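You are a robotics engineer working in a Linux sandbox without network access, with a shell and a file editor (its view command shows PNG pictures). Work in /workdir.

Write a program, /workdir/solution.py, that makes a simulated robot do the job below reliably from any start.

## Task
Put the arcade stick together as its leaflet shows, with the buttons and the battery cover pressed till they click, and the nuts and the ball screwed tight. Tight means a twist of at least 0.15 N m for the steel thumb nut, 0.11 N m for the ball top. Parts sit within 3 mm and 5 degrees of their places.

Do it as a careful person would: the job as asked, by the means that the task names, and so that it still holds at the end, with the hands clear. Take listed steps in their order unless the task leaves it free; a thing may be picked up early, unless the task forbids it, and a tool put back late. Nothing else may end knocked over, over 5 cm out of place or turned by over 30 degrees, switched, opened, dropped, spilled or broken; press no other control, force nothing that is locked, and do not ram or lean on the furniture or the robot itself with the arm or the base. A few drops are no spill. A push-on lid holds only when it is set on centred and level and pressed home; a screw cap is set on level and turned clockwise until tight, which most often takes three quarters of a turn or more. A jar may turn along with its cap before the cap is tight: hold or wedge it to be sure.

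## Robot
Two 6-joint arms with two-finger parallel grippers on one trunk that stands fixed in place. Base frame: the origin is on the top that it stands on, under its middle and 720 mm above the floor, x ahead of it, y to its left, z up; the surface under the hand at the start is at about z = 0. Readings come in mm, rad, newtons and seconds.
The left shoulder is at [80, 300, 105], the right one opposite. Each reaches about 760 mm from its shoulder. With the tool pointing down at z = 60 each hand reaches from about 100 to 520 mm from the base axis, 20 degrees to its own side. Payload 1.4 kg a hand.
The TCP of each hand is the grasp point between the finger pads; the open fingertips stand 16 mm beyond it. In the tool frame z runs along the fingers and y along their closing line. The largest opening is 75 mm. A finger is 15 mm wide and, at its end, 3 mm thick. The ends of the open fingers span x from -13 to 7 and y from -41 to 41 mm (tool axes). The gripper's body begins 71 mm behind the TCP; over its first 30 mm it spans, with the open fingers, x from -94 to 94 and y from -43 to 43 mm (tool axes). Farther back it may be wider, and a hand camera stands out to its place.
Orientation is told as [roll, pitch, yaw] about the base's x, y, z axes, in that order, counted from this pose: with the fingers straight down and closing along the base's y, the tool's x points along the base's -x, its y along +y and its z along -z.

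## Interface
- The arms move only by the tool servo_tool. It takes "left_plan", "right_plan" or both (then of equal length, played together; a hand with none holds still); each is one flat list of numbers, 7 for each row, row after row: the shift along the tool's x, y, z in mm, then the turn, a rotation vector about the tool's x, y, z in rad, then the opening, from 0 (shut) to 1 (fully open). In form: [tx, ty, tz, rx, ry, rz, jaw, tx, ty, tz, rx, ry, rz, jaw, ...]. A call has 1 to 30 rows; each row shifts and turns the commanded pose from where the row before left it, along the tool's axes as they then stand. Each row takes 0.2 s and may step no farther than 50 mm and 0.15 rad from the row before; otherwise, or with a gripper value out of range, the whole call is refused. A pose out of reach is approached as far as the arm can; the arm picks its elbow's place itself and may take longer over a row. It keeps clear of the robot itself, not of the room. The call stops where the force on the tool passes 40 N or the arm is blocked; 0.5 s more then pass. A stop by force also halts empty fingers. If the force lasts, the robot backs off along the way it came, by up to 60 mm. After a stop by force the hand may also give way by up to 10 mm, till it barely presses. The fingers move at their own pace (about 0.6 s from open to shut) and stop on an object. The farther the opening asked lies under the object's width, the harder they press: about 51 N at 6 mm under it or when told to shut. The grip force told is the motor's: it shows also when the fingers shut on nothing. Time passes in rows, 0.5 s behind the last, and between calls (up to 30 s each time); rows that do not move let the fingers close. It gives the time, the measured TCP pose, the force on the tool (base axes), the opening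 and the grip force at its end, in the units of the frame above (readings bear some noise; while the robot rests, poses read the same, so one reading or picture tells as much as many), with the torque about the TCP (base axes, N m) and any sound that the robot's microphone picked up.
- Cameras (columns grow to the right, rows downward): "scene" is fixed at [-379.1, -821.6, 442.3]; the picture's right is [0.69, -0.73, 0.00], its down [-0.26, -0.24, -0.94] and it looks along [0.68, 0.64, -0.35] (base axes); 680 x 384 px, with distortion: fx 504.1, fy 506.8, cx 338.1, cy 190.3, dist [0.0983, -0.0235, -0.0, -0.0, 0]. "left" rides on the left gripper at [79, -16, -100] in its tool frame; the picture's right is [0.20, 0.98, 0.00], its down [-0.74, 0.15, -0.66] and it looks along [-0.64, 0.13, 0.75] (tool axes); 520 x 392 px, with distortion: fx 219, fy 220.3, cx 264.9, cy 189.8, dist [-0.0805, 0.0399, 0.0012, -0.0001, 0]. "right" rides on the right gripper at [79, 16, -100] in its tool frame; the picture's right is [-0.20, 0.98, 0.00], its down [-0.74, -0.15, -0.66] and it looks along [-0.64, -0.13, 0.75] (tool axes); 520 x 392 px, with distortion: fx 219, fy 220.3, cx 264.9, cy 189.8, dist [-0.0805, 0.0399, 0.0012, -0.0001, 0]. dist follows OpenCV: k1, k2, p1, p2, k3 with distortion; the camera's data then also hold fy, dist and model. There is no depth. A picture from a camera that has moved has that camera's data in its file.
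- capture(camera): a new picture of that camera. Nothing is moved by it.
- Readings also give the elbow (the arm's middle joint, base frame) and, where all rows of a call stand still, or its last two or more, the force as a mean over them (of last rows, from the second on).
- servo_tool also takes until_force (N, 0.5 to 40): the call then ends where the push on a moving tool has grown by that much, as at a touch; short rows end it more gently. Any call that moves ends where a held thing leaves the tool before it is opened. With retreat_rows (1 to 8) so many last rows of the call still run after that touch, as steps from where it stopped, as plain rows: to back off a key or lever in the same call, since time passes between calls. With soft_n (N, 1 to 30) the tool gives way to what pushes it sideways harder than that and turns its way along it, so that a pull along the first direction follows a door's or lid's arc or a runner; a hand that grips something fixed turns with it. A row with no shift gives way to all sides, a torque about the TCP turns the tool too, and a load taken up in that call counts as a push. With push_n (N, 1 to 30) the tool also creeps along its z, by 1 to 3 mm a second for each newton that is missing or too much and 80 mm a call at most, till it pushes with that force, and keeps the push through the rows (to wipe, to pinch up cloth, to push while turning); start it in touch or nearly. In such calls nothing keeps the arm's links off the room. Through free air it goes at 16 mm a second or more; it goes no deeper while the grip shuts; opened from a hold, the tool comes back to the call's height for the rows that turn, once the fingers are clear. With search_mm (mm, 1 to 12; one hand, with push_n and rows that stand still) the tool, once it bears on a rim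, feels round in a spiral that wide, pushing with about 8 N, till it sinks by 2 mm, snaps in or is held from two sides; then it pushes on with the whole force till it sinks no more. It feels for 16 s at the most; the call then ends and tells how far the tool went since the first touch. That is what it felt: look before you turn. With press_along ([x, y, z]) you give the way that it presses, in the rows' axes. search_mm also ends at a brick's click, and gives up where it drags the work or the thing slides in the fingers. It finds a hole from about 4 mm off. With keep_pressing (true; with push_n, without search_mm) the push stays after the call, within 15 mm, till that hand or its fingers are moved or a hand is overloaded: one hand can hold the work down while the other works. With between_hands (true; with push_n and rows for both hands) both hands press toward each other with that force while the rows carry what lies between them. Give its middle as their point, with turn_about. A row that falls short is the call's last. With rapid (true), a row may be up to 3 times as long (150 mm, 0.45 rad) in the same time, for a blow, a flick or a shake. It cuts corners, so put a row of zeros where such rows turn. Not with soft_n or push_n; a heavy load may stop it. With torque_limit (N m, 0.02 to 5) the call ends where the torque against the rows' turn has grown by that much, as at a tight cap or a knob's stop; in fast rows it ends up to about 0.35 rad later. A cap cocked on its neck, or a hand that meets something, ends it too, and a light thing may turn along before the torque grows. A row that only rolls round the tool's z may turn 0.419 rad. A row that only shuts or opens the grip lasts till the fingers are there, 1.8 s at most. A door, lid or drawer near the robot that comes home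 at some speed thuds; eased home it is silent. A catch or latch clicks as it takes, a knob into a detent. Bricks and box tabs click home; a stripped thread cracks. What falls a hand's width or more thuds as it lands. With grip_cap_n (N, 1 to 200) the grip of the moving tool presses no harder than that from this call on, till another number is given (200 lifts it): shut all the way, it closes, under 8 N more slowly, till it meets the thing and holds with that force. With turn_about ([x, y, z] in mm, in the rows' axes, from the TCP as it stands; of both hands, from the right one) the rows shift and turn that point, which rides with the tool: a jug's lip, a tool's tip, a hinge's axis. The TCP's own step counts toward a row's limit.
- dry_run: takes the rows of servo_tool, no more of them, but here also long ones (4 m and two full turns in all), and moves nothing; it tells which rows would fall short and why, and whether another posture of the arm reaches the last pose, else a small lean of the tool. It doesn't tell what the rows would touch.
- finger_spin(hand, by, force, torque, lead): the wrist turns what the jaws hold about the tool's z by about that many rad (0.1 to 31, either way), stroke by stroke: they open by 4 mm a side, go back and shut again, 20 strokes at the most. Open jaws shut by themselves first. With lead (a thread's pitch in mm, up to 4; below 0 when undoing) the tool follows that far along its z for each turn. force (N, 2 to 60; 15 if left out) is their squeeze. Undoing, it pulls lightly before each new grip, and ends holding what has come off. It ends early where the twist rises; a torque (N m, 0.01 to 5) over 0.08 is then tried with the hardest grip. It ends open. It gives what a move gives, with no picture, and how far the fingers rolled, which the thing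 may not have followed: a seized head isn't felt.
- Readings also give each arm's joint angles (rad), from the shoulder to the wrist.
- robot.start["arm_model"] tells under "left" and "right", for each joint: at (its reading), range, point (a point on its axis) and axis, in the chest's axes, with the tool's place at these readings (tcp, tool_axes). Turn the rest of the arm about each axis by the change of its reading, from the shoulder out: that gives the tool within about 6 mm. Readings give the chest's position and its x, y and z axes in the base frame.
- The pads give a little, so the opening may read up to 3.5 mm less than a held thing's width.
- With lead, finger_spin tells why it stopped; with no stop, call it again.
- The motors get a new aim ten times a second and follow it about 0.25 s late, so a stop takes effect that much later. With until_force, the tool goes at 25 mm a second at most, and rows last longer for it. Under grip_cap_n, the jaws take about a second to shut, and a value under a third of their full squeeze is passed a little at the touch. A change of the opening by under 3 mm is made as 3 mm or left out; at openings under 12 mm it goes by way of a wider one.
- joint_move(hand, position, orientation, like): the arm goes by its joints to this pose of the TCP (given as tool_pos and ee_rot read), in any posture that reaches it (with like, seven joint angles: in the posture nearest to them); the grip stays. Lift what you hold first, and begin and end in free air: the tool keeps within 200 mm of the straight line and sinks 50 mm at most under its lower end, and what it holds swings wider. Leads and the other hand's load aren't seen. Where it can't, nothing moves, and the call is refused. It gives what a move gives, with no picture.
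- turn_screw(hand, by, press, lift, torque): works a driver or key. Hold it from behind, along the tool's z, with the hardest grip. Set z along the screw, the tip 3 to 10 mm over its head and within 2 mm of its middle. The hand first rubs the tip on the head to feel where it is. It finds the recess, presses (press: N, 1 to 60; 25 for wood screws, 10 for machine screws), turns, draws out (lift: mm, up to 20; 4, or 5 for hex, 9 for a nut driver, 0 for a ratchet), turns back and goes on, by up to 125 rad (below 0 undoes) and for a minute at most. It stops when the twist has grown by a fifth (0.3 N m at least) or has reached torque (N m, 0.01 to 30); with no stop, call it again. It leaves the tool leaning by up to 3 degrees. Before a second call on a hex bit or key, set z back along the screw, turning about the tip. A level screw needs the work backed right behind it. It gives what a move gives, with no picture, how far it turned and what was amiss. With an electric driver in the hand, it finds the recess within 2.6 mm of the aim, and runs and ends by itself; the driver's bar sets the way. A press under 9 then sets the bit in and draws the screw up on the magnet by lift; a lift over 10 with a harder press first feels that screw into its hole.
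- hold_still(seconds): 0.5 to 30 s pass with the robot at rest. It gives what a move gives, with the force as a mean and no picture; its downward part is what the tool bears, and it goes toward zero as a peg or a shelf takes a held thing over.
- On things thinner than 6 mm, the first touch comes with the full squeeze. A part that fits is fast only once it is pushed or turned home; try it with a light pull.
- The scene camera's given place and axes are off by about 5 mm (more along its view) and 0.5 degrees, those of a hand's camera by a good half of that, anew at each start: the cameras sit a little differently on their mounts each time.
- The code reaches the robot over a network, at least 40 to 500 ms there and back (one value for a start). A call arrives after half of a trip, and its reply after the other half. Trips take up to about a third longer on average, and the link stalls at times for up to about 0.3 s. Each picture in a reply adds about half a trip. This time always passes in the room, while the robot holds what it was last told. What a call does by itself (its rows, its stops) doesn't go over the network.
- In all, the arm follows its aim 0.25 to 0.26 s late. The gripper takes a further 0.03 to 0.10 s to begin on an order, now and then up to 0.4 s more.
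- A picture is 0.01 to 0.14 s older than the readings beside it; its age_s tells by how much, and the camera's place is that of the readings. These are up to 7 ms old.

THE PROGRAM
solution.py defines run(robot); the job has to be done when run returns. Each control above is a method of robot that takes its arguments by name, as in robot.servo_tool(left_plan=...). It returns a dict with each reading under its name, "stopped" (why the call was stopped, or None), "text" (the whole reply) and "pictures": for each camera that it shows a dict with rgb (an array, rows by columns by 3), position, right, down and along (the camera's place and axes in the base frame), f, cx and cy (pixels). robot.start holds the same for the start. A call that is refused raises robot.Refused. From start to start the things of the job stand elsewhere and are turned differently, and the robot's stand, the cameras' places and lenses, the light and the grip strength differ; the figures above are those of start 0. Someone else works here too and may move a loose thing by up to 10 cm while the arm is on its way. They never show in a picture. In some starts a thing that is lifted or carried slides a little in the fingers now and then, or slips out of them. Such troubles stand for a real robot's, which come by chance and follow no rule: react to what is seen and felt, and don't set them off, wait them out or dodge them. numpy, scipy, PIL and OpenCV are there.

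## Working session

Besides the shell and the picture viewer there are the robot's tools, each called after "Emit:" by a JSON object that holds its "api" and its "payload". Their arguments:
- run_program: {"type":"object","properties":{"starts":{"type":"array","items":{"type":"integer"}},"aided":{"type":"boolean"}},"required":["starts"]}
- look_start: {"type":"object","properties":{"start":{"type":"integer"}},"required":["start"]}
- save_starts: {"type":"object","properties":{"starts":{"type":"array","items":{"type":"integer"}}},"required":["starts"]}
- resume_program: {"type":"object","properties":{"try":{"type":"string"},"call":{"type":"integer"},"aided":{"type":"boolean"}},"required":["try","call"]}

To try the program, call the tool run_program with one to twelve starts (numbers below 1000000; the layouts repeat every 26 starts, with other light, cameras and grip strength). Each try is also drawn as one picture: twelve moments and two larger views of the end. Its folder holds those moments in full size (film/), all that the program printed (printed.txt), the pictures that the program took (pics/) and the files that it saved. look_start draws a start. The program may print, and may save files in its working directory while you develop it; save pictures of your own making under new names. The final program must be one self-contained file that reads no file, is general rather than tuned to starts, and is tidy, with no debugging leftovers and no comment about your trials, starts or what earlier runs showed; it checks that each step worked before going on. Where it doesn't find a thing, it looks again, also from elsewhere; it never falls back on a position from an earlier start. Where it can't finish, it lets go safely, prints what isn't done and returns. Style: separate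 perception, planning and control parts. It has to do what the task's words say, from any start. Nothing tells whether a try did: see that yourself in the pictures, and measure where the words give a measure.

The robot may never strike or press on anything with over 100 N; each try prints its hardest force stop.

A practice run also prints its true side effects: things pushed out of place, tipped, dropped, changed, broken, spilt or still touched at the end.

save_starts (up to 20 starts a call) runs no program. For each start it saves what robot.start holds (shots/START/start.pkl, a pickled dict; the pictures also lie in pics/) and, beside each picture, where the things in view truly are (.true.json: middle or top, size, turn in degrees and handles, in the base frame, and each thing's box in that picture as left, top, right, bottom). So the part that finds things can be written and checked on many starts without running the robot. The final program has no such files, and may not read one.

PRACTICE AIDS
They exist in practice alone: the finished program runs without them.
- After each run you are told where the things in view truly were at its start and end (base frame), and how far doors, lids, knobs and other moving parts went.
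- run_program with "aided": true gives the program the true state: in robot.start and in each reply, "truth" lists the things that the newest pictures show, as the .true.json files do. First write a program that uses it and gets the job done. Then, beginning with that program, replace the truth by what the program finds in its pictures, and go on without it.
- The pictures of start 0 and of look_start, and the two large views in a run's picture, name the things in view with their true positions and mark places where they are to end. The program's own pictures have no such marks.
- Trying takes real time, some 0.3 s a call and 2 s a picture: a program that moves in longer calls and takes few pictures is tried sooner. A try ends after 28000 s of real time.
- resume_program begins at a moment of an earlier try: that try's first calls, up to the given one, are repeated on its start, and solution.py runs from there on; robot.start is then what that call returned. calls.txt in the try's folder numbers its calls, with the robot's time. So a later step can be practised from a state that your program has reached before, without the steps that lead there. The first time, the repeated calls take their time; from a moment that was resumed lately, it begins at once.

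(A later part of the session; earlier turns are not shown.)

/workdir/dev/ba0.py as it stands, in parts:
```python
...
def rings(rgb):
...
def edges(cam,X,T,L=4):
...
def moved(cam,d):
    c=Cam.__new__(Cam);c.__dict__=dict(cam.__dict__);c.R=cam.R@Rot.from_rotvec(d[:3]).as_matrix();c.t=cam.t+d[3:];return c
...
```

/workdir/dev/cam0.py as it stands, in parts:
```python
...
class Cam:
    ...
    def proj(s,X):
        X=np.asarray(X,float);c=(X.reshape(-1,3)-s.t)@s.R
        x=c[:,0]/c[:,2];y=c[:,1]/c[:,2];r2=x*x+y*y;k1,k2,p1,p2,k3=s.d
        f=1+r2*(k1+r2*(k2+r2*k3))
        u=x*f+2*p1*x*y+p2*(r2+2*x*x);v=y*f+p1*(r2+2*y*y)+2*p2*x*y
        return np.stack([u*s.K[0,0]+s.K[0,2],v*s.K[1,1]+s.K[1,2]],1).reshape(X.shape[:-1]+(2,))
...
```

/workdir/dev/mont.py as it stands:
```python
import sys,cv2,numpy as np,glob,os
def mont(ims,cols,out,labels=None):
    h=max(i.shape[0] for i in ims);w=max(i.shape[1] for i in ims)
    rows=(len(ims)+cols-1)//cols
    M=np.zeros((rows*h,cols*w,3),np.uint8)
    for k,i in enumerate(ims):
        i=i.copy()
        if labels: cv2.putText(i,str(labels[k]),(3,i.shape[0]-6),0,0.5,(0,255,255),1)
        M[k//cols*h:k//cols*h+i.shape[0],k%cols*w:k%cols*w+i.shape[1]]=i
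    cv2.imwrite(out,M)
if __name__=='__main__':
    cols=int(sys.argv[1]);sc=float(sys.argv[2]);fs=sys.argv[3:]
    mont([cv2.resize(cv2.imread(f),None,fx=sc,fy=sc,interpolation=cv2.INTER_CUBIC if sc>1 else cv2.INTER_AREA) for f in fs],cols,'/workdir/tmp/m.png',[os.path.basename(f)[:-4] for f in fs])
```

View /workdir/tmp/m.png

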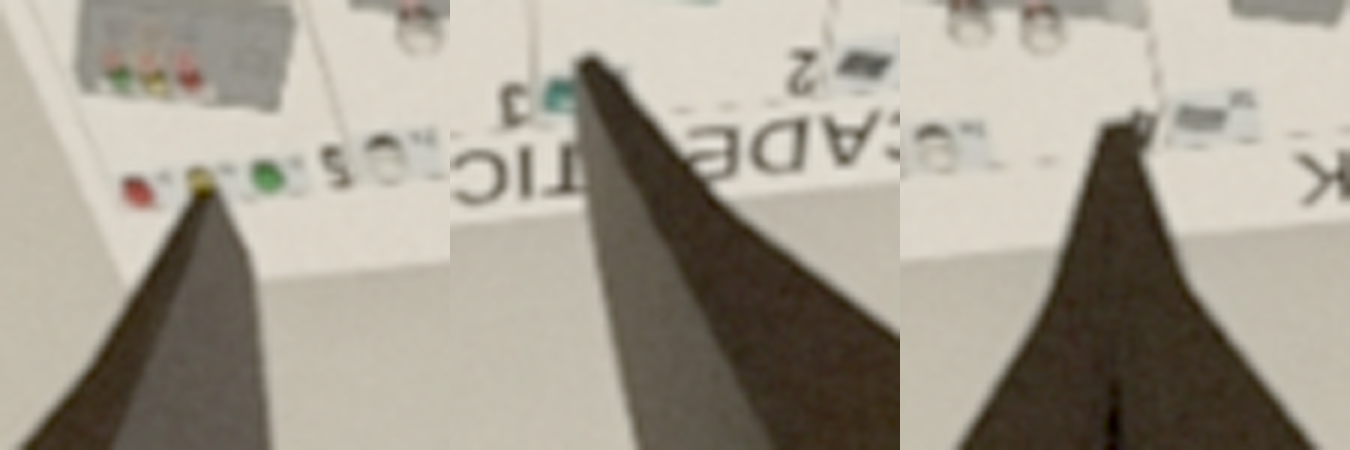

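View /workdir/tmp/m2.png

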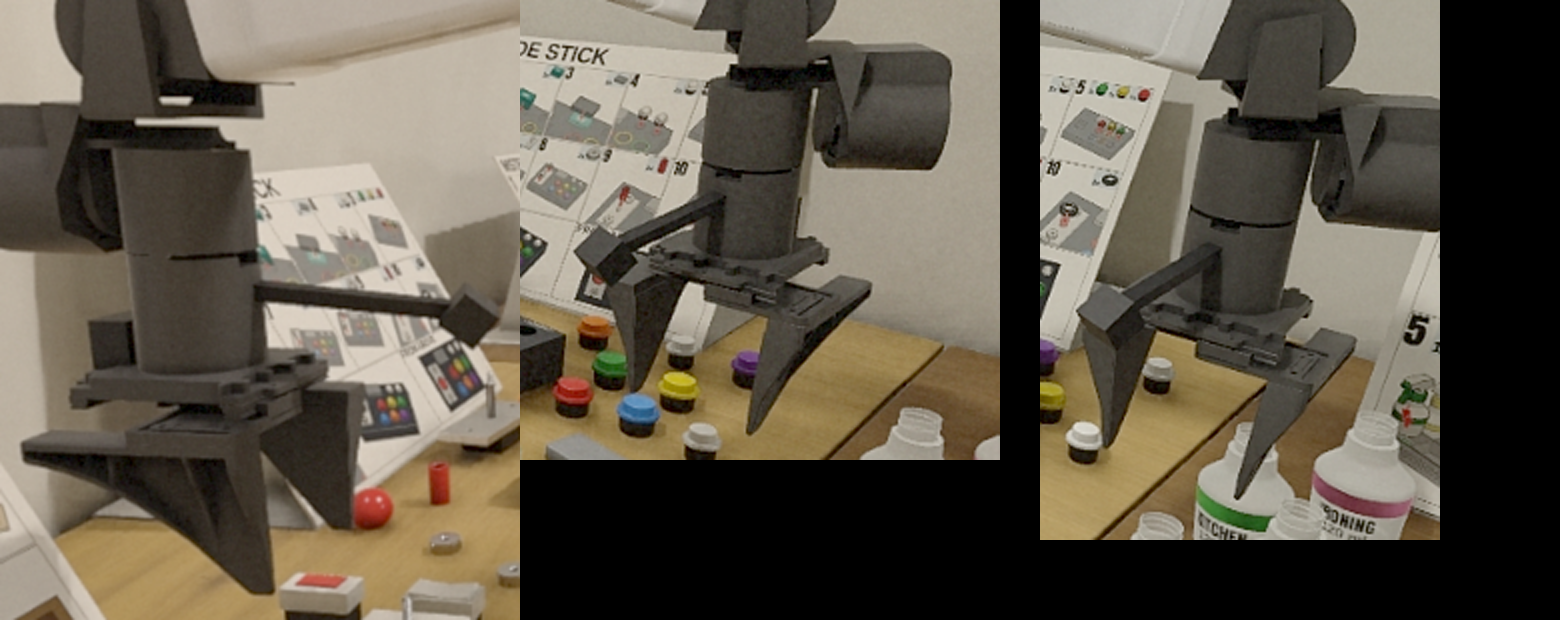

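```bash
mkdir -p /workdir/src; cd /workdir/src; cat > 00_head.py <<'EOF'
"""Assemble the arcade stick with the right arm, in the order of its leaflet.

Lengths are in mm and angles in rad. A pose is a 4 x 4 matrix. The world frame is
the base frame, levelled so that z = 0 is the table. The file has five parts:
geometry, the kit, perception, planning and control, and the job that uses them.
"""
from dataclasses import dataclass, field

import cv2
import numpy as np
from scipy.ndimage import gaussian_filter1d
from scipy.spatial import ConvexHull
from scipy.spatial.transform import Rotation

DEG = np.pi / 180


class Trouble(Exception):
    """A step did not work out."""


EOF
cat > 10_geometry.py <<'EOF'
# ======================================================================== geometry

def shift(x=0.0, y=0.0, z=0.0):
    pose = np.eye(4)
    pose[:3, 3] = x, y, z
    return pose


def turn(axis, angle):
    """Turn about x, y or z (0, 1, 2); an array of angles gives a stack of poses."""
    cos, sin = np.cos(angle), np.sin(angle)
    i, j = (axis + 1) % 3, (axis + 2) % 3
    pose = np.zeros(np.shape(angle) + (4, 4)) + np.eye(4)
    pose[..., i, i] = pose[..., j, j] = cos
    pose[..., j, i], pose[..., i, j] = sin, -sin
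    return pose


def nudge(step):
    """Pose of six numbers: a shift, then a rotation vector."""
    pose = shift(*step[:3])
    pose[:3, :3] = Rotation.from_rotvec(step[3:]).as_matrix()
    return pose


def step_of(pose):
    """The six numbers of a pose, or of each pose in a stack."""
    return np.concatenate([pose[..., :3, 3], Rotation.from_matrix(pose[..., :3, :3]).as_rotvec()], -1)


def inverse(pose):
    return np.linalg.inv(pose)


def carry(pose, points):
    return np.asarray(points, float) @ pose[:3, :3].T + pose[:3, 3]


def upright(x, y, z, yaw=0.0):
    return shift(x, y, z) @ turn(2, yaw)


def yaw_of(pose):
    return np.arctan2(pose[1, 0] - pose[0, 1], pose[0, 0] + pose[1, 1])


def tilt_of(pose):
    return np.arccos(np.clip(pose[2, 2], -1, 1))


def wrap(angle, period=2 * np.pi):
    return (angle + period / 2) % period - period / 2


def cross_matrix(v):
    return np.array([[0, -v[2], v[1]], [v[2], 0, -v[0]], [-v[1], v[0], 0]])


def adjoint(pose):
    """Maps a small step in the pose's own frame to the same motion in its parent's."""
    rot = pose[:3, :3]
    return np.block([[rot, cross_matrix(pose[:3, 3]) @ rot], [np.zeros((3, 3)), rot]])


def spread(mm, degrees):
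    """Covariance of a step from its deviations (one number or three of each kind)."""
    return np.diag(np.r_[np.ones(3) * mm, np.ones(3) * degrees * DEG] ** 2)


def jacobian(function, at, delta=1e-5):
    base = function(at)
    return np.stack([(function(at + delta * e) - base) / delta for e in np.eye(len(at))], -1)


FINGERS_DOWN = np.diag([-1.0, 1.0, -1.0, 1.0])
ARM_FOOT = np.array([60.0, -300.0, 105.0])
SHOULDER_OUT, UPPER_ARM, FOREARM, WRIST_DROP = 20.0, 264.0, (245.0, 60.0), 74.0
WRIST_TO_TCP = np.array([44.0, 0.0, 166.25])
JOINT_LOW = np.array([-2.583, -1.536, 0.035, -1.536, 0.035, -2.059])
JOINT_HIGH = np.array([3.019, 2.059, 3.054, 1.536, 3.107, 2.059])


def arm_frames(joints):
    """Frames of the shoulder, the elbow, the two wrist joints and the tool."""
    q = np.moveaxis(np.asarray(joints), -1, 0)
    shoulder = shift(*ARM_FOOT) @ turn(2, q[0]) @ shift(SHOULDER_OUT) @ turn(1, q[1])
    elbow = shoulder @ shift(z=UPPER_ARM) @ turn(1, q[2] - np.pi / 2)
    pitch = elbow @ shift(FOREARM[0], 0, FOREARM[1]) @ turn(1, q[3] - np.pi / 2)
    wrist = pitch @ shift(z=-WRIST_DROP)
    tool = wrist @ turn(0, np.pi / 2 - q[4]) @ turn(2, -q[5]) @ FINGERS_DOWN @ shift(*WRIST_TO_TCP)
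    return shoulder, elbow, pitch, wrist, tool


def tool_at(joints):
    return arm_frames(joints)[-1]


def joints_for(tool):
    """Elbow-up joint angles for a tool pose (or a stack); NaN where it is out of reach."""
    wrist = tool[..., :3, 3] - tool[..., :3, :3] @ WRIST_TO_TCP - ARM_FOOT
    swing = np.arctan2(wrist[..., 1], wrist[..., 0])
    m = turn(2, -swing) @ tool @ FINGERS_DOWN
    pitch = np.arctan2(m[..., 0, 2], m[..., 2, 2])
    side = -np.arcsin(np.clip(m[..., 1, 2], -1, 1))
    roll = np.arctan2(m[..., 1, 0], m[..., 1, 1])
    out = np.hypot(wrist[..., 0], wrist[..., 1]) - SHOULDER_OUT + WRIST_DROP * np.sin(pitch)
    up = wrist[..., 2] + WRIST_DROP * np.cos(pitch)
    forearm = np.hypot(*FOREARM)
    cos = (out ** 2 + up ** 2 - UPPER_ARM ** 2 - forearm ** 2) / (2 * UPPER_ARM * forearm)
    bend = np.arccos(np.where(np.abs(cos) < 1, cos, np.nan))
    shoulder = np.arctan2(out, up) - np.arctan2(forearm * np.sin(bend), UPPER_ARM + forearm * np.cos(bend))
    elbow = bend + np.arctan2(FOREARM[1], FOREARM[0])
    return np.stack([swing, shoulder, elbow, pitch + np.pi - shoulder - elbow, np.pi / 2 - side, -roll], -1)


def joint_room(joints):
    """How far the nearest joint is from its limit; negative where the pose is out of reach."""
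    return np.nan_to_num(np.minimum(joints - JOINT_LOW, JOINT_HIGH - joints).min(-1), nan=-1.0)


class Piece:
    """A convex solid, or a flat mark, given by its corner points."""

    def __init__(self, points, outlined=True):
        self.points = np.asarray(points, float)
        self.outlined = outlined
        self.flat = np.ptp(self.points[:, 2]) < 1e-6
        self.centre = self.points.mean(0)
        self.radius = np.linalg.norm(self.points - self.centre, axis=1).max()
        if not self.flat:
            self.planes = np.unique(ConvexHull(self.points).equations.round(6), axis=0)

    def hides(self, eye, points, margin):
        """Which points cannot be seen from the eye, with the piece grown by the margin."""
        hidden = np.zeros(len(points), bool)
        if self.flat:
            return hidden
        rays = points - eye
        aside = np.linalg.norm(np.cross(rays, self.centre - eye), axis=1) / np.linalg.norm(rays, axis=1)
        near = aside < self.radius + 2 * abs(margin)
        outside = self.planes[:, :3] @ eye + self.planes[:, 3] - margin
        rate = rays[near] @ self.planes[:, :3].T + 1e-12
        enter = np.where(rate < 0, -outside / rate, -np.inf).max(1)
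        leave = np.where(rate > 0, -outside / rate, np.inf).min(1)
        hidden[near] = (enter < leave) & (enter < 1) & (leave > 0)
        return hidden

    def distance(self, points):
        """A lower bound of each point's distance from the piece; negative inside."""
        return (points @ self.planes[:, :3].T + self.planes[:, 3]).max(-1)


def lathe(profile, at=(0.0, 0.0), outlined=True, sides=48):
    """A piece turned about a vertical axis, from (radius, height) pairs."""
    angles = np.arange(sides) * 2 * np.pi / sides
    return Piece([(at[0] + r * np.cos(a), at[1] + r * np.sin(a), z) for r, z in profile for a in angles], outlined)


def block(half_x, half_y, heights, at=(0.0, 0.0), corner=0.0, outlined=True):
    """A box, or with one height a flat rectangle, whose upright edges may be rounded."""
    arc = np.linspace(0, np.pi / 2, 5 if corner else 1)
    return Piece([(at[0] + sx * (half_x - corner + corner * np.cos(a)),
                   at[1] + sy * (half_y - corner + corner * np.sin(a)), z)
                  for z in heights for sx in (-1, 1) for sy in (-1, 1) for a in arc], outlined)


EOF
cat > 30_outline.py <<'EOF'
# ====================================================================== perception

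@dataclass
class Fit:
    pose: np.ndarray            # of the thing, in the camera's frame
    information: np.ndarray     # what the edges alone say about a step of that pose
    measured: np.ndarray        # the step to where the edges alone would put it
    seen: int                   # outline points in view
    support: float              # the share of them that lie on an edge


class Picture:
    """One picture with its lens, and the fitting of known outlines to its edges."""
    CAP = 9.0

    def __init__(self, data):
        self.rgb = np.asarray(data["rgb"])
        self.size = np.array(self.rgb.shape[1::-1])
        self.focal = np.array([data["f"], data.get("fy", data["f"])], float)
        self.middle = np.array([data["cx"], data["cy"]], float)
        self.dist = np.array(data.get("dist", np.zeros(5)), float)
        self.image = self.rgb.astype(np.float32)
        red, green, blue = np.moveaxis(self.image, -1, 0)
        self.channels = np.dstack([(red + green + blue) / 3, red - green, (red + green) / 2 - blue])
        smooth = cv2.GaussianBlur(self.channels, (0, 0), 0.8)
        self.slopes = [cv2.Sobel(smooth, cv2.CV_32F, dx, 1 - dx) / 8 for dx in (1, 0)]

    def pixels(self, points):
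        """Where points of the camera's frame show."""
        depth = np.maximum(points[..., 2], 1.0)
        x, y = points[..., 0] / depth, points[..., 1] / depth
        k1, k2, p1, p2, k3 = self.dist
        r2 = np.minimum(x * x + y * y, 4.0)
        gain = 1 + r2 * (k1 + r2 * (k2 + r2 * k3))
        bent = np.stack([x * gain + 2 * p1 * x * y + p2 * (r2 + 2 * x * x),
                         y * gain + p1 * (r2 + 2 * y * y) + 2 * p2 * x * y], -1)
        return bent * self.focal + self.middle

    def rays(self, pixels):
        plain = (np.asarray(pixels, float).reshape(-1, 1, 2) - self.middle) / self.focal
        stop = (cv2.TERM_CRITERIA_COUNT, 20, 0)
        flat = cv2.undistortPointsIter(plain, np.eye(3), self.dist, None, None, stop).reshape(-1, 2)
        return np.c_[flat, np.ones(len(flat))]

    def shows(self, pixels, border=4):
        return ((pixels >= border) & (pixels <= self.size - 1 - border)).all(-1)

    @staticmethod
    def sample(image, pixels, how=cv2.INTER_LINEAR):
        pixels = np.ascontiguousarray(pixels, np.float32)
        return cv2.remap(image, pixels, None, how, borderMode=cv2.BORDER_REPLICATE)

    def _rim(self, piece, pose):
        """Points round the piece's outline, about 2.5 pixels apart, and the way it runs."""
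        seen = carry(pose, piece.points)
        depth = np.maximum(seen[:, 2], 5.0)
        flat = seen[:, :2] / depth[:, None]
        order = cv2.convexHull((flat * 1000).astype(np.float32), returnPoints=False).ravel()
        order = np.r_[order, order[0]]
        corners, depth = piece.points[order], depth[order]
        run = np.r_[0, np.cumsum(np.linalg.norm(np.diff(flat[order], axis=0), axis=1))] * self.focal[0]
        marks = np.linspace(0, run[-1], int(np.clip(run[-1] / 2.5, 12, 260)), endpoint=False) + 1e-3
        i = np.minimum(np.searchsorted(run, marks) - 1, len(run) - 2)
        part = (marks - run[i]) / np.maximum(run[i + 1] - run[i], 1e-9)
        part = part * depth[i] / (part * depth[i] + (1 - part) * depth[i + 1])
        along = corners[i + 1] - corners[i]
        return corners[i] + part[:, None] * along, along / (np.linalg.norm(along, axis=1)[:, None] + 1e-9)

    def outline(self, pieces, pose, blockers=(), keep=None):
        """The visible outline points in the thing's frame, their pixels and outward normals.

        Blockers are (piece, its pose in the camera's frame, margin)."""
        eye = inverse(pose)[:3, 3]
        points, ways = [], []
        for piece in pieces:
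            if piece.outlined:
                rim, way = self._rim(piece, pose)
                free = np.ones(len(rim), bool) if keep is None else keep(rim)
                for other in pieces:
                    if other is not piece:
                        free &= ~other.hides(eye, rim, -0.15)
                points.append(rim[free])
                ways.append(way[free])
        points, ways = np.vstack(points), np.vstack(ways)
        seen = carry(pose, points)
        free = self.shows(self.pixels(seen)) & (seen[:, 2] > 15) & ~self.hidden(seen, blockers)
        points, ways, seen = points[free], ways[free], seen[free]
        pixels = self.pixels(seen)
        tangent = self.pixels(carry(pose, points + 0.05 * ways)) - pixels
        tangent /= np.linalg.norm(tangent, axis=1)[:, None] + 1e-12
        return points, pixels, tangent[:, ::-1] * [1, -1]

    @staticmethod
    def hidden(points, blockers):
        hidden = np.zeros(len(points), bool)
        for piece, pose, margin in blockers:
            back = inverse(pose)
            hidden |= piece.hides(back[:3, 3], carry(back, points), margin)
        return hidden

    def edge_strength(self, pixels, normals):
        """Capped contrast across an outline; pixels may hold several trial outlines."""
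        by_x, by_y = (self.sample(slope, pixels) for slope in self.slopes)
        across = np.linalg.norm(by_x * normals[..., :1] + by_y * normals[..., 1:], axis=-1)
        along = np.linalg.norm(by_y * normals[..., :1] - by_x * normals[..., 1:], axis=-1)
        return np.clip(across - 0.5 * along, 0, self.CAP).mean(-1) / self.CAP

    def _best_slide(self, pixels, normals, reach):
        """The shift in the picture that lays an outline best on edges."""
        steps = np.arange(-np.ceil(reach), np.ceil(reach) + 1)
        slides = np.stack(np.meshgrid(steps, steps), -1).reshape(-1, 2)
        few = slice(None, None, max(1, len(pixels) // 120))
        score = self.edge_strength(pixels[few] + slides[:, None], normals[few])
        return slides[np.argmax(score * (1 - 0.15 * (slides ** 2).sum(1) / reach ** 2))]

    def _edge_offsets(self, pixels, normals, reach):
        """How far the nearest clear edge lies along each normal, and its contrast."""
        steps = np.arange(-reach - 2, reach + 2.01, 0.25)
        line = pixels[:, None] + steps[:, None] * normals[:, None]
        aside = normals[:, None, ::-1] * [1, -1]
        profile = sum(self.sample(self.channels, line + k * aside, cv2.INTER_CUBIC) for k in (-1, 0, 1)) / 3
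        slope = 4 * np.linalg.norm(gaussian_filter1d(profile, 2.2, axis=1, order=1), axis=2)
        peak = (slope[:, 1:-1] >= slope[:, :-2]) & (slope[:, 1:-1] > slope[:, 2:]) & (np.abs(steps[1:-1]) <= reach)
        merit = peak * np.sqrt(slope[:, 1:-1]) * np.exp(-0.5 * (steps[1:-1] / reach) ** 2)
        row, best = np.arange(len(pixels)), merit.argmax(1) + 1
        before, top, after = (slope[row, best + k] for k in (-1, 0, 1))
        offset = steps[best] + 0.125 * (before - after) / np.minimum(before - 2 * top + after, -1e-6)
        return np.clip(offset, -reach, reach), top * peak.any(1)

    def fit(self, pieces, pose, covariance, blockers=(), reach=3.0, keep=None):
        """Moves a thing's pose, as far as its covariance allows, till its outline lies on edges."""
        prior, guess = np.linalg.inv(covariance), pose
        stages = ([None] if reach > 3 else []) + [3.0, 2.0, 1.5, 1.5]
        for window in stages:
            points, pixels, normals = self.outline(pieces, pose, blockers, keep)
            if len(points) < 10:
                return Fit(guess, np.zeros((6, 6)), np.zeros(6), len(points), 0.0)
            if window is None:
                offsets, trust = normals @ self._best_slide(pixels, normals, reach), np.ones(len(points))
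            else:
                offsets, contrast = self._edge_offsets(pixels, normals, window)
                trust = np.clip((contrast - 2.0) / 8.0, 0, 1)
            rates = jacobian(lambda s: (self.pixels(carry(pose @ nudge(s), points)) * normals).sum(1), np.zeros(6))
            strayed, step = step_of(inverse(guess) @ pose), np.zeros(6)
            noise = 0.6 * max(1.0, np.sqrt(len(points) / 60))
            for width in (2.0, 1.0, 0.5, 0.5) if window else (50.0,):
                weight = trust / (1 + ((offsets - rates @ step) / (width * (window or 2.0) / 2)) ** 2) / noise ** 2
                information, pull = rates.T @ (weight[:, None] * rates), rates.T @ (weight * offsets)
                step = np.linalg.solve(information + prior, pull - prior @ strayed)
            pose = pose @ nudge(step)
        measured = np.linalg.solve(information + 1e-4 * prior, pull - information @ step)
        on_edge = (np.abs(offsets - rates @ step) < 0.8) & (trust > 0.1)
        return Fit(pose, information, measured, len(points), on_edge.mean())


EOF
cat > ../dev/lib.py <<'EOF'
import glob,pickle,json,sys,os
for _f in sorted(glob.glob('/workdir/src/*.py')):
    exec(compile(open(_f).read(),_f,'exec'),globals())
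from mont import mont
np.set_printoptions(precision=2,suppress=True,linewidth=200)
def overlay(pic,items,box=None,scale=4,gamma=.7):
    """items: list of (pixels,colour)"""
    allp=np.vstack([i[0] for i in items]) if items else None
    if box is None:
        c=(allp.min(0)+allp.max(0))/2;h=max(np.ptp(allp,axis=0).max()/2+8,10);box=(c[0]-h,c[1]-h,c[0]+h,c[1]+h);scale=scale*75/(2*h)
    W=int((box[2]-box[0])*scale);H=int((box[3]-box[1])*scale)
    M=np.array([[scale,0,-box[0]*scale],[0,scale,-box[1]*scale]])
    im=cv2.warpAffine((255*(pic.rgb[:,:,::-1]/255.)**gamma).astype(np.uint8),M,(W,H),flags=cv2.INTER_CUBIC)
    for p,col in items:
        for u in p@M[:,:2].T+M[:,2]: cv2.circle(im,(int(u[0]*16),int(u[1]*16)),16,col,-1,cv2.LINE_AA,4)
    return im
def truth_of(st):
    T={}
    for c in ('scene','left','right'):
        for t in json.load(open(f'/workdir/shots/{st%26}/pics/000_{c}.true.json'))['things']: T[(t['name'],tuple(t['centre']))]=t
    return list(T.values())
EOF
cat > ../dev/geo1.py <<'EOF'
from lib import *
import cam0
sys.modules['__main__'].Cam=cam0.Cam
p,D=pickle.load(open('/workdir/tmp/ba0b.pkl','rb'))
# close-up ortho views of hole details
ims=[]
for name,c,h in (('ring',(0,-52),26),('small',(62,63),18),('bay',(-14,59),34),('well',(-88,-8),30)):
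    sc=[]
    for d in D:
        cam=d['cam'];uv=cam.proj(np.array([[*c,0.]]))[0]
        if 60<uv[0]<460 and 45<uv[1]<120: sc.append((np.linalg.norm(cam.t-[*c,0]),len(sc),d))
    for _,_,d in sorted(sc)[:3]:
        U,V=np.meshgrid(np.linspace(-h,h,380),np.linspace(h,-h,380));uv=d['cam'].proj(np.stack([U+c[0],V+c[1],0*U],-1)).astype(np.float32)
        o=(255*(cv2.remap(d['cam'].rgb,uv,None,cv2.INTER_CUBIC)[:,:,::-1]/255.)**.5).astype(np.uint8)
        for r in {'ring':(14,16,21),'small':(11,13)}.get(name,()):
            for a in np.arange(0,6.28,.3): cv2.circle(o,(int(190+r/h*190*np.cos(a)),int(190+r/h*190*np.sin(a))),1,(0,255,255),-1)
        ims.append(o)
mont(ims,4,'/workdir/tmp/m.png')
EOF
cd ../dev; python3 geo1.py
```

```text
(no output)
```

View /workdir/tmp/m.png

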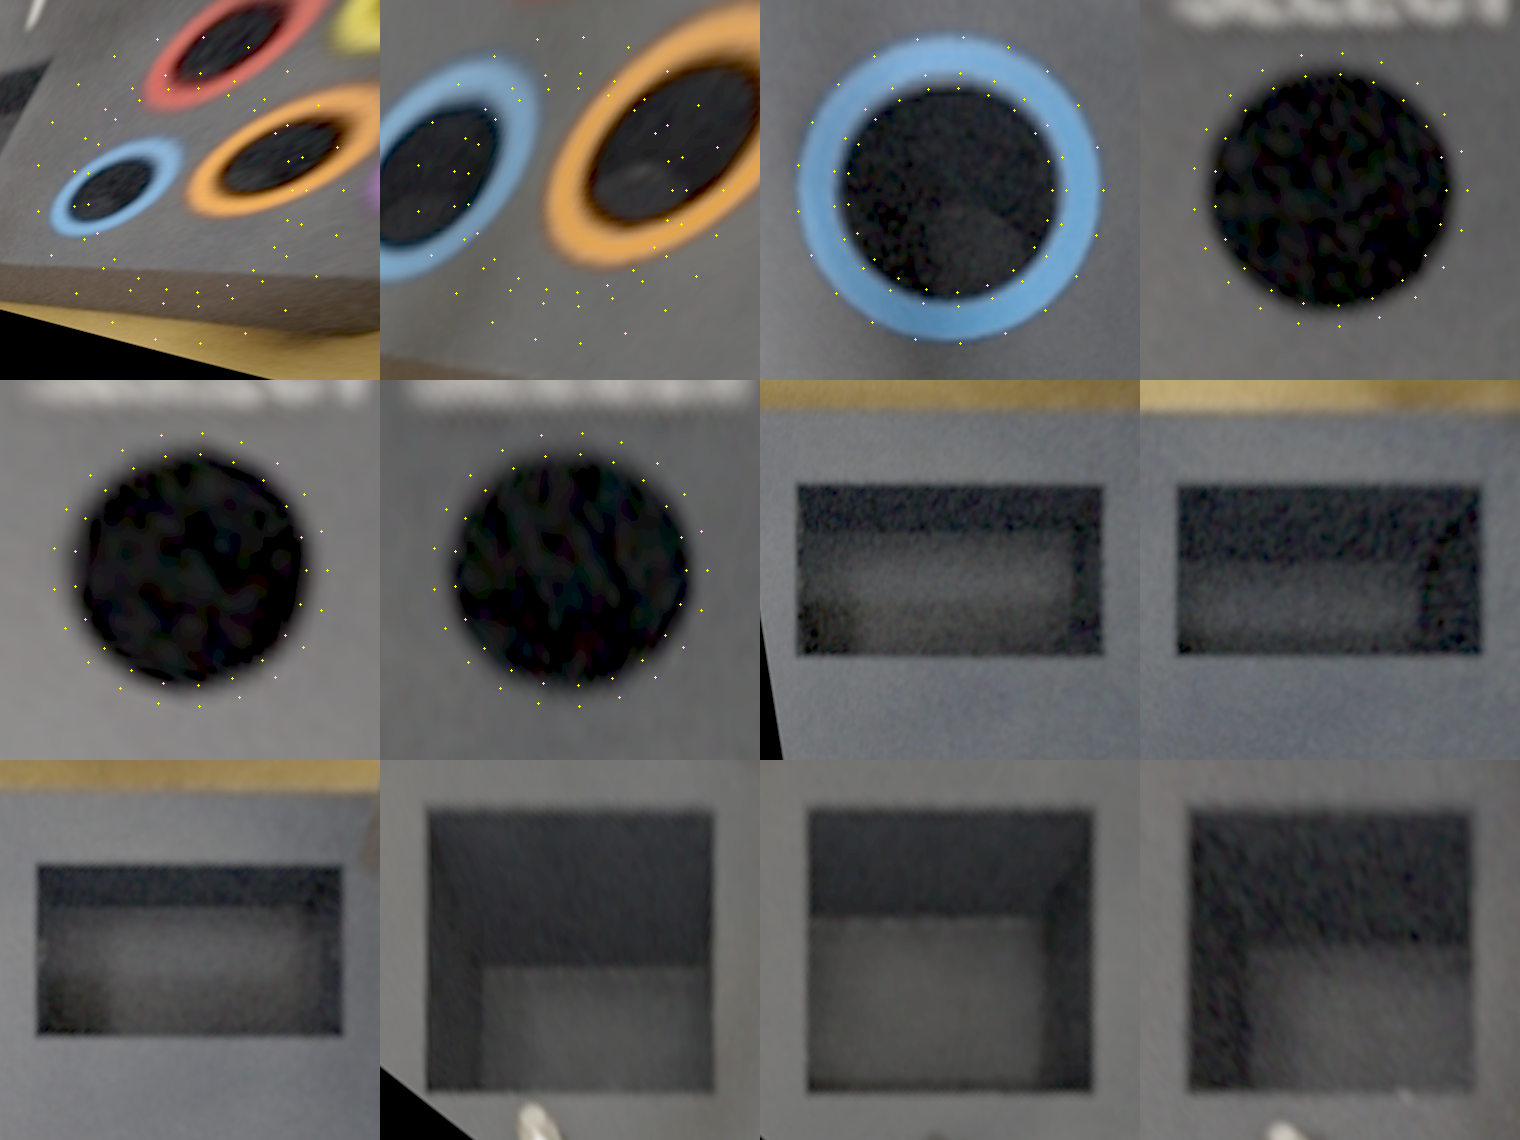

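```bash
cd /workdir/dev; cat > noise.py <<'EOF'
from lib import *
np.set_printoptions(precision=3)
for st in (0,8):
    L=pickle.load(open(f'/workdir/runs/007_start{st}/log.pkl','rb'))
    A=[];B=[];C=[]
    for l in L:
        r=l[1];p=l[2]
        A.append(tool_at(np.array(r['right_joint angles'])[[0,1,3,4,5,6]]))
        T=shift(*r['right_tool_pos']);T[:3,:3]=Rotation.from_euler('xyz',r['right_ee_rot']).as_matrix();B.append(T@FINGERS_DOWN)
        T=shift(*p['position']);T[:3,:3]=Rotation.from_matrix(np.array([p['right'],p['down'],p['along']]).T).as_matrix();C.append(T)
    A,B,C=map(np.array,(A,B,C));M=inverse(B)@C;m=step_of(M).mean(0);C=C@inverse(nudge(m))
    for n,X,Y in (('joints-tool',A,B),('joints-cam',A,C),('tool-cam',B,C)):
        d=step_of(inverse(X)@Y);print(st,n,d[:,:3].std(0),d[:,3:].std(0)*1e3,d[:,:3].mean(0))
    print(m, np.abs(joints_for(A)-[np.array(l[1]['right_joint angles'])[[0,1,3,4,5,6]] for l in L]).max())
    print({k:v for k,v in p.items() if k in('f','fy','cx','cy','dist')})
EOF
python3 noise.py
```

```text
0 joints-tool [0.211 0.19  0.182] [1.118 0.888 0.745] [ 0.004 -0.01  -0.029]
0 joints-cam [0.266 0.241 0.212] [0.892 0.768 0.662] [ 0.004 -0.01  -0.03 ]
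0 tool-cam [0.227 0.19  0.155] [0.711 0.737 0.538] [ 0. -0. -0.]
[ 78.877  16.448 -99.638  -0.515  -0.633   1.689] 5.967448757360216e-16
{'f': 219.0, 'cx': 264.9, 'cy': 189.8, 'fy': 220.3, 'dist': array([-0.081,  0.04 ,  0.001, -0.   ,  0.   ])}
8 joints-tool [0.243 0.215 0.181] [0.908 1.013 0.921] [ 0.022  0.066 -0.017]
8 joints-cam [0.26  0.277 0.225] [0.802 1.293 0.804] [ 0.022  0.066 -0.017]
8 tool-cam [0.232 0.191 0.173] [0.782 1.167 0.674] [ 0. -0. -0.]
[ 78.633  16.284 -99.689  -0.516  -0.631   1.691] 8.881784197001252e-16
{'f': 219.0, 'cx': 264.9, 'cy': 189.8, 'fy': 220.3, 'dist': array([-0.081,  0.04 ,  0.001, -0.   ,  0.   ])}
```

```bash
cd /workdir/src; cat > 20_kit.py <<'EOF'
# ========================================================================= the kit
# The case's frame lies in the middle of its top: x to the player's right, y away from them.
# A part's frame lies in the middle of its foot.

CASE_TOP = 46.0
CASE_HALF = (134.7, 87.8)
RINGS = {"green": (100, 8), "yellow": (52, 10), "red": (4, 2),
         "purple": (96, -46), "orange": (48, -44), "blue": (0, -52)}
HUES = {"red": (0, 12), "orange": (22, 11), "yellow": (51, 12), "green": (122, 32),
        "blue": (208, 20), "purple": (286, 30), "teal": (170, 17)}
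SMALL_HOLES = ((62, 63), (106, 63))
BAY, WELL = (-14, 59), (-88, -8)
STUDS = ((-88, -50), (-88, 34))
STUD_TOP = 19.0

CASE_BODY = block(*CASE_HALF, (-CASE_TOP, 0), outlined=False)
CASE_STUDS = [lathe([(3, 0), (3, STUD_TOP)], at, outlined=False, sides=12) for at in STUDS]
CASE_MARKS = {"edge": [block(*CASE_HALF, (0,))],
              "bay": [block(27.55, 15.45, (0,), BAY)], "well": [block(22.75, 22.75, (0,), WELL)],
              **{f"{colour} ring": [lathe([(20.7, 0)], at)] for colour, at in RINGS.items()},
              **{f"{colour} hole": [lathe([(15.2, 0)], at)] for colour, at in RINGS.items()},
              **{f"white {n + 1} hole": [lathe([(11.6, 0)], at)] for n, at in enumerate(SMALL_HOLES)}}

FINGER_SECTIONS = ((14.0, 6.5, -4.0, 1.8, 1.8), (-14.0, 7.5, -25.0, 6.0, 3.0),
                   (-57.0, 8.5, -62.0, 24.0, 20.0), (-71.0, 8.5, -94.0, 24.0, 24.0))
HAND_BODY = block(52, 50, (-101, -70), (-42, 0), outlined=False)


def finger(side, sections=FINGER_SECTIONS):
    """A finger with its pad on y = 0, from sections (z, near x, far x, near and far thickness)."""
    corners = [[(near, 0, z), (near, side * thick, z), (far, 0, z), (far, side * thin, z)]
               for z, near, far, thick, thin in sections]
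    return [Piece(corners[i] + corners[i + 1], outlined=i < 2) for i in range(len(corners) - 1)]


FINGERS = {side: finger(side) for side in (-1, 1)}


def hand_pieces(width):
    """The hand's pieces and their poses in the tool's frame."""
    return [(HAND_BODY, np.eye(4))] + [(piece, shift(y=side * width / 2))
                                       for side, pieces in FINGERS.items() for piece in pieces]


EOF
cat > 32_calibration.py <<'EOF'
@dataclass
class Stance:
    """The arm as it reads: joint angles, which way each was last driven, and the opening."""
    joints: np.ndarray
    drive: np.ndarray
    width: float


class Calibration:
    """Learns, from views of the case, where the hand and its camera truly are.

    The unknowns are the joints' zero offsets, their sag and play, the camera's seat on the
    hand, the height and lean of the stand, and each place where the case has stood."""
    OFFSET, SAG, PLAY, SEAT, STAND = slice(0, 6), slice(6, 9), slice(9, 15), slice(15, 21), slice(21, 24)
    MEAN = np.r_[np.zeros(6), np.array([0.5, 0.15, 0.95, -0.15, -0.03, 0, -0.03, -0.1, -0.05]) * DEG, np.zeros(9)]
    DEVIATION = np.r_[np.array([0.6, 0.6, 0.6, 3, 3, 3, 0.3, 0.2, 0.3, 0.04, 0.02, 0.02, 0.03, 0.04, 0.03]) * DEG,
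                      np.full(3, 3.0), np.full(3, 0.35 * DEG), 4.0, 0.7 * DEG, 0.7 * DEG]
    TOOL_NOISE = spread(0.3, 0.1)

    def __init__(self, nominal_seat):
        self.nominal_seat = nominal_seat
        self.values, self.mean, self.deviation = self.MEAN.copy(), self.MEAN.copy(), self.DEVIATION.copy()
        self.covariance = np.diag(self.deviation ** 2)
        self.views, self.finger_views = [], []

    @property
    def knows_case(self):
        return len(self.values) > len(self.MEAN)

    def _pick(self, values):
        return self.values if values is None else values

    def _stand(self, values):
        height, roll, pitch = values[self.STAND]
        return shift(*ARM_FOOT) @ shift(z=height) @ turn(0, roll) @ turn(1, pitch) @ shift(*-ARM_FOOT)

    def _joint_errors(self, joints, values):
        *links, tool = arm_frames(joints)
        load = (tool @ shift(-30, 0, -130))[..., :2, 3]
        outward = np.stack([np.cos(joints[..., 0]), np.sin(joints[..., 0])], -1)
        errors = np.zeros_like(joints) + values[self.OFFSET]
        for i, link in enumerate(links[:3]):
            errors[..., i + 1] += values[self.SAG][i] * ((load - link[..., :2, 3]) * outward).sum(-1) / 300
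        return errors

    def tool(self, joints, drive=0.0, values=None):
        """The true pose of the tool for joint readings."""
        values = self._pick(values)
        return self._stand(values) @ tool_at(joints + self._joint_errors(joints, values) + drive * values[self.PLAY])

    def joints(self, tool):
        """The joint readings that put the tool truly at a pose."""
        true = joints_for(inverse(self._stand(self.values)) @ tool)
        return true - self._joint_errors(true - self.values[self.OFFSET], self.values)

    def seat(self, values=None):
        """The camera's pose in the tool's frame."""
        return nudge(self._pick(values)[self.SEAT]) @ self.nominal_seat

    def camera(self, stance, values=None):
        return self.tool(stance.joints, stance.drive, values) @ self.seat(values)

    def case(self, values=None, first=-3):
        x, y, yaw = self._pick(values)[first:][:3]
        return upright(x, y, CASE_TOP, yaw)

    def case_in_view(self, stance):
        """The case's pose in the camera's frame, and the covariance of a step of it."""
        def seen(values):
            return inverse(self.camera(stance, values)) @ self.case(values)
        pose = seen(self.values)
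        rates = jacobian(lambda values: step_of(inverse(pose) @ seen(values)), self.values)
        return pose, rates @ self.covariance @ rates.T + self._noise(pose)

    def _noise(self, case_seen):
        to_case = adjoint(inverse(self.seat() @ case_seen))
        return to_case @ self.TOOL_NOISE @ to_case.T

    def add_case_place(self, pose):
        """The case is seen for the first time, or has been moved."""
        place = [pose[0, 3], pose[1, 3], yaw_of(pose)]
        self.values, self.mean = np.r_[self.values, place], np.r_[self.mean, place]
        self.deviation = np.r_[self.deviation, 40.0, 40.0, 0.3]
        self.solve()

    @staticmethod
    def _whitener(information, noise):
        weights, axes = np.linalg.eigh(np.linalg.solve(np.eye(6) + information @ noise, information))
        return np.sqrt(np.maximum(weights, 0))[:, None] * axes.T

    def add_view(self, stance, fit):
        pose = fit.pose @ nudge(fit.measured)
        self.views.append((stance.joints, stance.drive, inverse(pose),
                           self._whitener(fit.information, self._noise(pose)), len(self.values) - 3))
        self.solve()

    def add_finger_view(self, fit):
        pose = fit.pose @ nudge(fit.measured)
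        self.finger_views.append((inverse(pose), self._whitener(fit.information, spread(0.15, 0.1))))
        self.solve()

    def _misfits(self, values):
        misfits = [whiten @ step_of(back @ inverse(self.seat(values))) for back, whiten in self.finger_views]
        if self.views:
            joints, drives, backs, whiteners, firsts = (np.array(column) for column in zip(*self.views))
            cases = {first: self.case(values, first) for first in set(firsts)}
            seen = inverse(self.tool(joints, drives, values) @ self.seat(values)) @ [cases[i] for i in firsts]
            misfits += list((whiteners @ step_of(backs @ seen)[..., None])[..., 0])
        return np.reshape(misfits, (-1, 6))

    def solve(self):
        for _ in range(3):
            misfits = self._misfits(self.values)
            weight = np.repeat(1 / (1 + (misfits ** 2).sum(1) / 30), 6)
            rates = jacobian(self._misfits, self.values).reshape(-1, len(self.values))
            self.covariance = np.linalg.inv(rates.T @ (weight[:, None] * rates) + np.diag(self.deviation ** -2.0))
            step = self.covariance @ (rates.T @ (weight * misfits.ravel())
                                      + (self.values - self.mean) / self.deviation ** 2)
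            self.values = self.values - step
            if np.abs(step / self.deviation).max() < 0.05:
                break


def pose_of(position, rotation):
    pose = shift(*position)
    pose[:3, :3] = rotation.as_matrix()
    return pose


def read_tool(reply):
    return pose_of(reply["right_tool_pos"], Rotation.from_euler("xyz", reply["right_ee_rot"])) @ FINGERS_DOWN


def read_camera(data):
    return pose_of(data["position"], Rotation.from_matrix(np.array([data["right"], data["down"], data["along"]]).T))


def read_joints(reply):
    """The joint angles, sharpened by the reading of the tool's pose."""
    joints = np.delete(np.array(reply["right_joint angles"], float), 2)
    back, scale = inverse(read_tool(reply)), np.r_[np.full(3, 0.1), np.full(3, 5e-4)]

    def misfit(q):
        return np.r_[step_of(back @ tool_at(q)) / scale, (q - joints) / 5e-4]
    return joints - np.linalg.lstsq(jacobian(misfit, joints), misfit(joints), rcond=None)[0]


EOF
cat > ../dev/cal1.py <<'EOF'
from lib import *
import time
from ba0 import rings
DB=np.array([5,11,8,10,9,6])*1e-3
def stance_of(l):
    q=read_joints(l[1]);d=np.clip((joints_for(pose_of(l[4][0],Rotation.from_matrix(l[4][1])))-q)/DB,-1,1) if len(l)>4 else np.zeros(6)
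    return Stance(q,np.nan_to_num(d),l[1]['right_width'])
MARKS=sum(CASE_MARKS.values(),[])
def handblock(cal,st,m=3): return [(p,inverse(cal.seat())@T,m) for p,T in hand_pieces(st.width)]
def calibrate(L,n=999,verbose=False):
    cal=Calibration(inverse(read_tool(L[0][1]))@read_camera(L[0][2]));out=[]
    for k,l in enumerate(L[:n]):
        pic=Picture(l[2]);st=stance_of(l)
        if not cal.knows_case or len(cal.views)<3:
            r=rings(pic.rgb)
            if len(r)<4: continue
            O=np.array([[*RINGS[n],0.] for n in r]);U=np.array(list(r.values()));cam=cal.camera(st)
            ry=pic.rays(U)@cam[:3,:3].T;W=cam[:3,3]+ry*((46-cam[2,3])/ry[:,2])[:,None]
            a=O[:,0]+1j*O[:,1];b=W[:,0]+1j*W[:,1];yaw=np.angle(((b-b.mean())*np.conj(a-a.mean())).sum());c=b.mean()-a.mean()*np.exp(1j*yaw)
            if not cal.knows_case: cal.add_case_place(upright(c.real,c.imag,46,yaw))
            pose,cov=cal.case_in_view(st);p0=pose
            for it in range(5):
                f=lambda s:np.r_[(pic.pixels(carry(pose@nudge(s),O))-U).ravel(),np.linalg.cholesky(np.linalg.inv(cov)).T@step_of(inverse(p0)@pose@nudge(s))]
                pose=pose@nudge(-np.linalg.lstsq(jacobian(f,np.zeros(6)),f(np.zeros(6)),rcond=None)[0])
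            reach=3
        else: pose,cov=cal.case_in_view(st);reach=8
        t=time.time()
        fit=pic.fit(MARKS,pose,cov,handblock(cal,st)+[(s,pose,1) for s in CASE_STUDS],reach)
        t1=time.time()
        d=step_of(cal.seat()@pose@inverse(fit.pose)@inverse(cal.seat()))
        if fit.support>.5 and fit.seen>60: cal.add_view(st,fit);out.append((l,pic,st,fit))
        if verbose: print(k,fit.seen,'%.2f'%fit.support,d[:3],d[3:]/DEG,'%.2f %.2f'%(t1-t,time.time()-t1))
    return cal,out
def show(cal):
    v=cal.values;print('off',v[:6]/DEG,'sag',v[6:9]/DEG,'play',v[9:15]/DEG,'seat',v[15:18],v[18:21]/DEG,'stand',v[21].round(2),v[22:24]/DEG,'case',v[-3:-1],(v[-1]/DEG).round(2))
if __name__=='__main__':
    res={}
    for s in (0,7,8,13):
        L=pickle.load(open(f'/workdir/runs/007_start{s}/log.pkl','rb'))
        cal,out=calibrate(L,verbose=s==8 and 0)
        show(cal);m=cal._misfits(cal.values);print(s,len(out),'chi2',np.percentile((m**2).sum(1),[50,90,100]),'support',np.percentile([o[3].support for o in out],[0,50]))
        res[s]=(cal.values,cal.nominal_seat,[(o[0],o[3].pose) for o in out])
    pickle.dump(res,open('/workdir/tmp/cal1.pkl','wb'))
    calibrate(pickle.load(open(f'/workdir/runs/007_start7/log.pkl','rb')),16,True)
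EOF
cd ../dev; time python3 cal1.py
```

```text
off [-0.   -0.61  0.46  0.71 -0.06 -2.32] sag [0.84 0.12 0.96] play [-0.11 -0.03 -0.   -0.04 -0.08 -0.06] seat [ 0.5   0.97 -1.91] [-0.07 -0.16 -0.04] stand -4.22 [ 0.09 -0.86] case [ 236.82 -206.53] -84.16
0 56 chi2 [1.59 4.8  9.98] support [0.93 0.98]
off [ 0.   -0.33 -0.12  4.35  3.66 -0.18] sag [0.38 0.03 1.11] play [-0.15 -0.05 -0.01 -0.05 -0.11 -0.05] seat [-0.61  0.14 -1.39] [-0.2   0.08 -0.  ] stand -8.76 [-0.06 -0.63] case [ 280.75 -220.8 ] -96.22
7 55 chi2 [ 2.02  7.3  14.35] support [0.9  0.99]
off [-0.01 -0.2   0.6  -0.57 -1.14 -1.59] sag [ 0.52 -0.01  0.52] play [-0.15 -0.03 -0.01 -0.02 -0.06 -0.05] seat [-0.38  0.56 -5.7 ] [ 0.24 -0.38 -0.03] stand -2.61 [-0.13 -0.88] case [ 344.27 -190.35] -88.75
8 56 chi2 [ 1.64  4.66 15.09] support [0.91 0.97]
off [ 0.02 -0.54  0.16 -0.9   0.61  2.46] sag [0.44 0.02 0.61] play [-0.17 -0.04 -0.02 -0.03 -0.09 -0.05] seat [-3.83 -2.47 -2.43] [ 0.12 -0.29  0.06] stand -3.23 [-0.04 -0.44] case [ 339.04 -154.41] -90.54
13 56 chi2 [ 1.24  4.   26.85] support [0.82 0.98]
0 911 0.98 [-1.11  0.53 -4.04] [0.99 1.97 0.15] 0.07 0.05
2 942 0.90 [ 1.21  0.59 -0.24] [0.08 0.13 0.02] 0.07 0.05
3 922 0.98 [ 0.78  0.76 -0.15] [-0.09  0.03 -0.08] 0.08 0.05
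4 1022 0.98 [-1.02  0.42 -0.5 ] [ 0.09  0.08 -0.13] 0.09 0.03
5 888 0.99 [ 1.43 -1.18  0.72] [-0.01 -0.01  0.11] 0.10 0.05
6 844 0.99 [-0.29  0.01 -0.  ] [-0.06 -0.05  0.1 ] 0.08 0.04
7 883 0.92 [-0.36  1.46 -0.09] [-0.22 -0.05  0.01] 0.09 0.05
8 764 0.99 [-0.67  0.54  0.07] [-0.   -0.15 -0.07] 0.08 0.04
9 860 0.94 [-0.35 -0.1   0.03] [-0.03 -0.02  0.01] 0.08 0.04
10 832 0.96 [ 0.38  0.32 -0.14] [-0.07  0.07  0.  ] 0.07 0.03
11 922 0.98 [0.35 0.12 0.03] [0.03 0.05 0.04] 0.06 0.02
12 1041 0.97 [0.05 0.16 0.03] [ 0.01  0.01 -0.04] 0.06 0.02
13 811 0.99 [ 0.19  0.08 -0.18] [ 0.15  0.08 -0.01] 0.04 0.02
14 867 0.99 [ 0.66 -0.25  0.08] [ 0.1   0.15 -0.02] 0.05 0.04
15 920 0.93 [ 0.27 -0.15  0.21] [0.   0.04 0.06] 0.05 0.02
real	0m30.011s
user	0m27.956s
sys	0m2.005s
```

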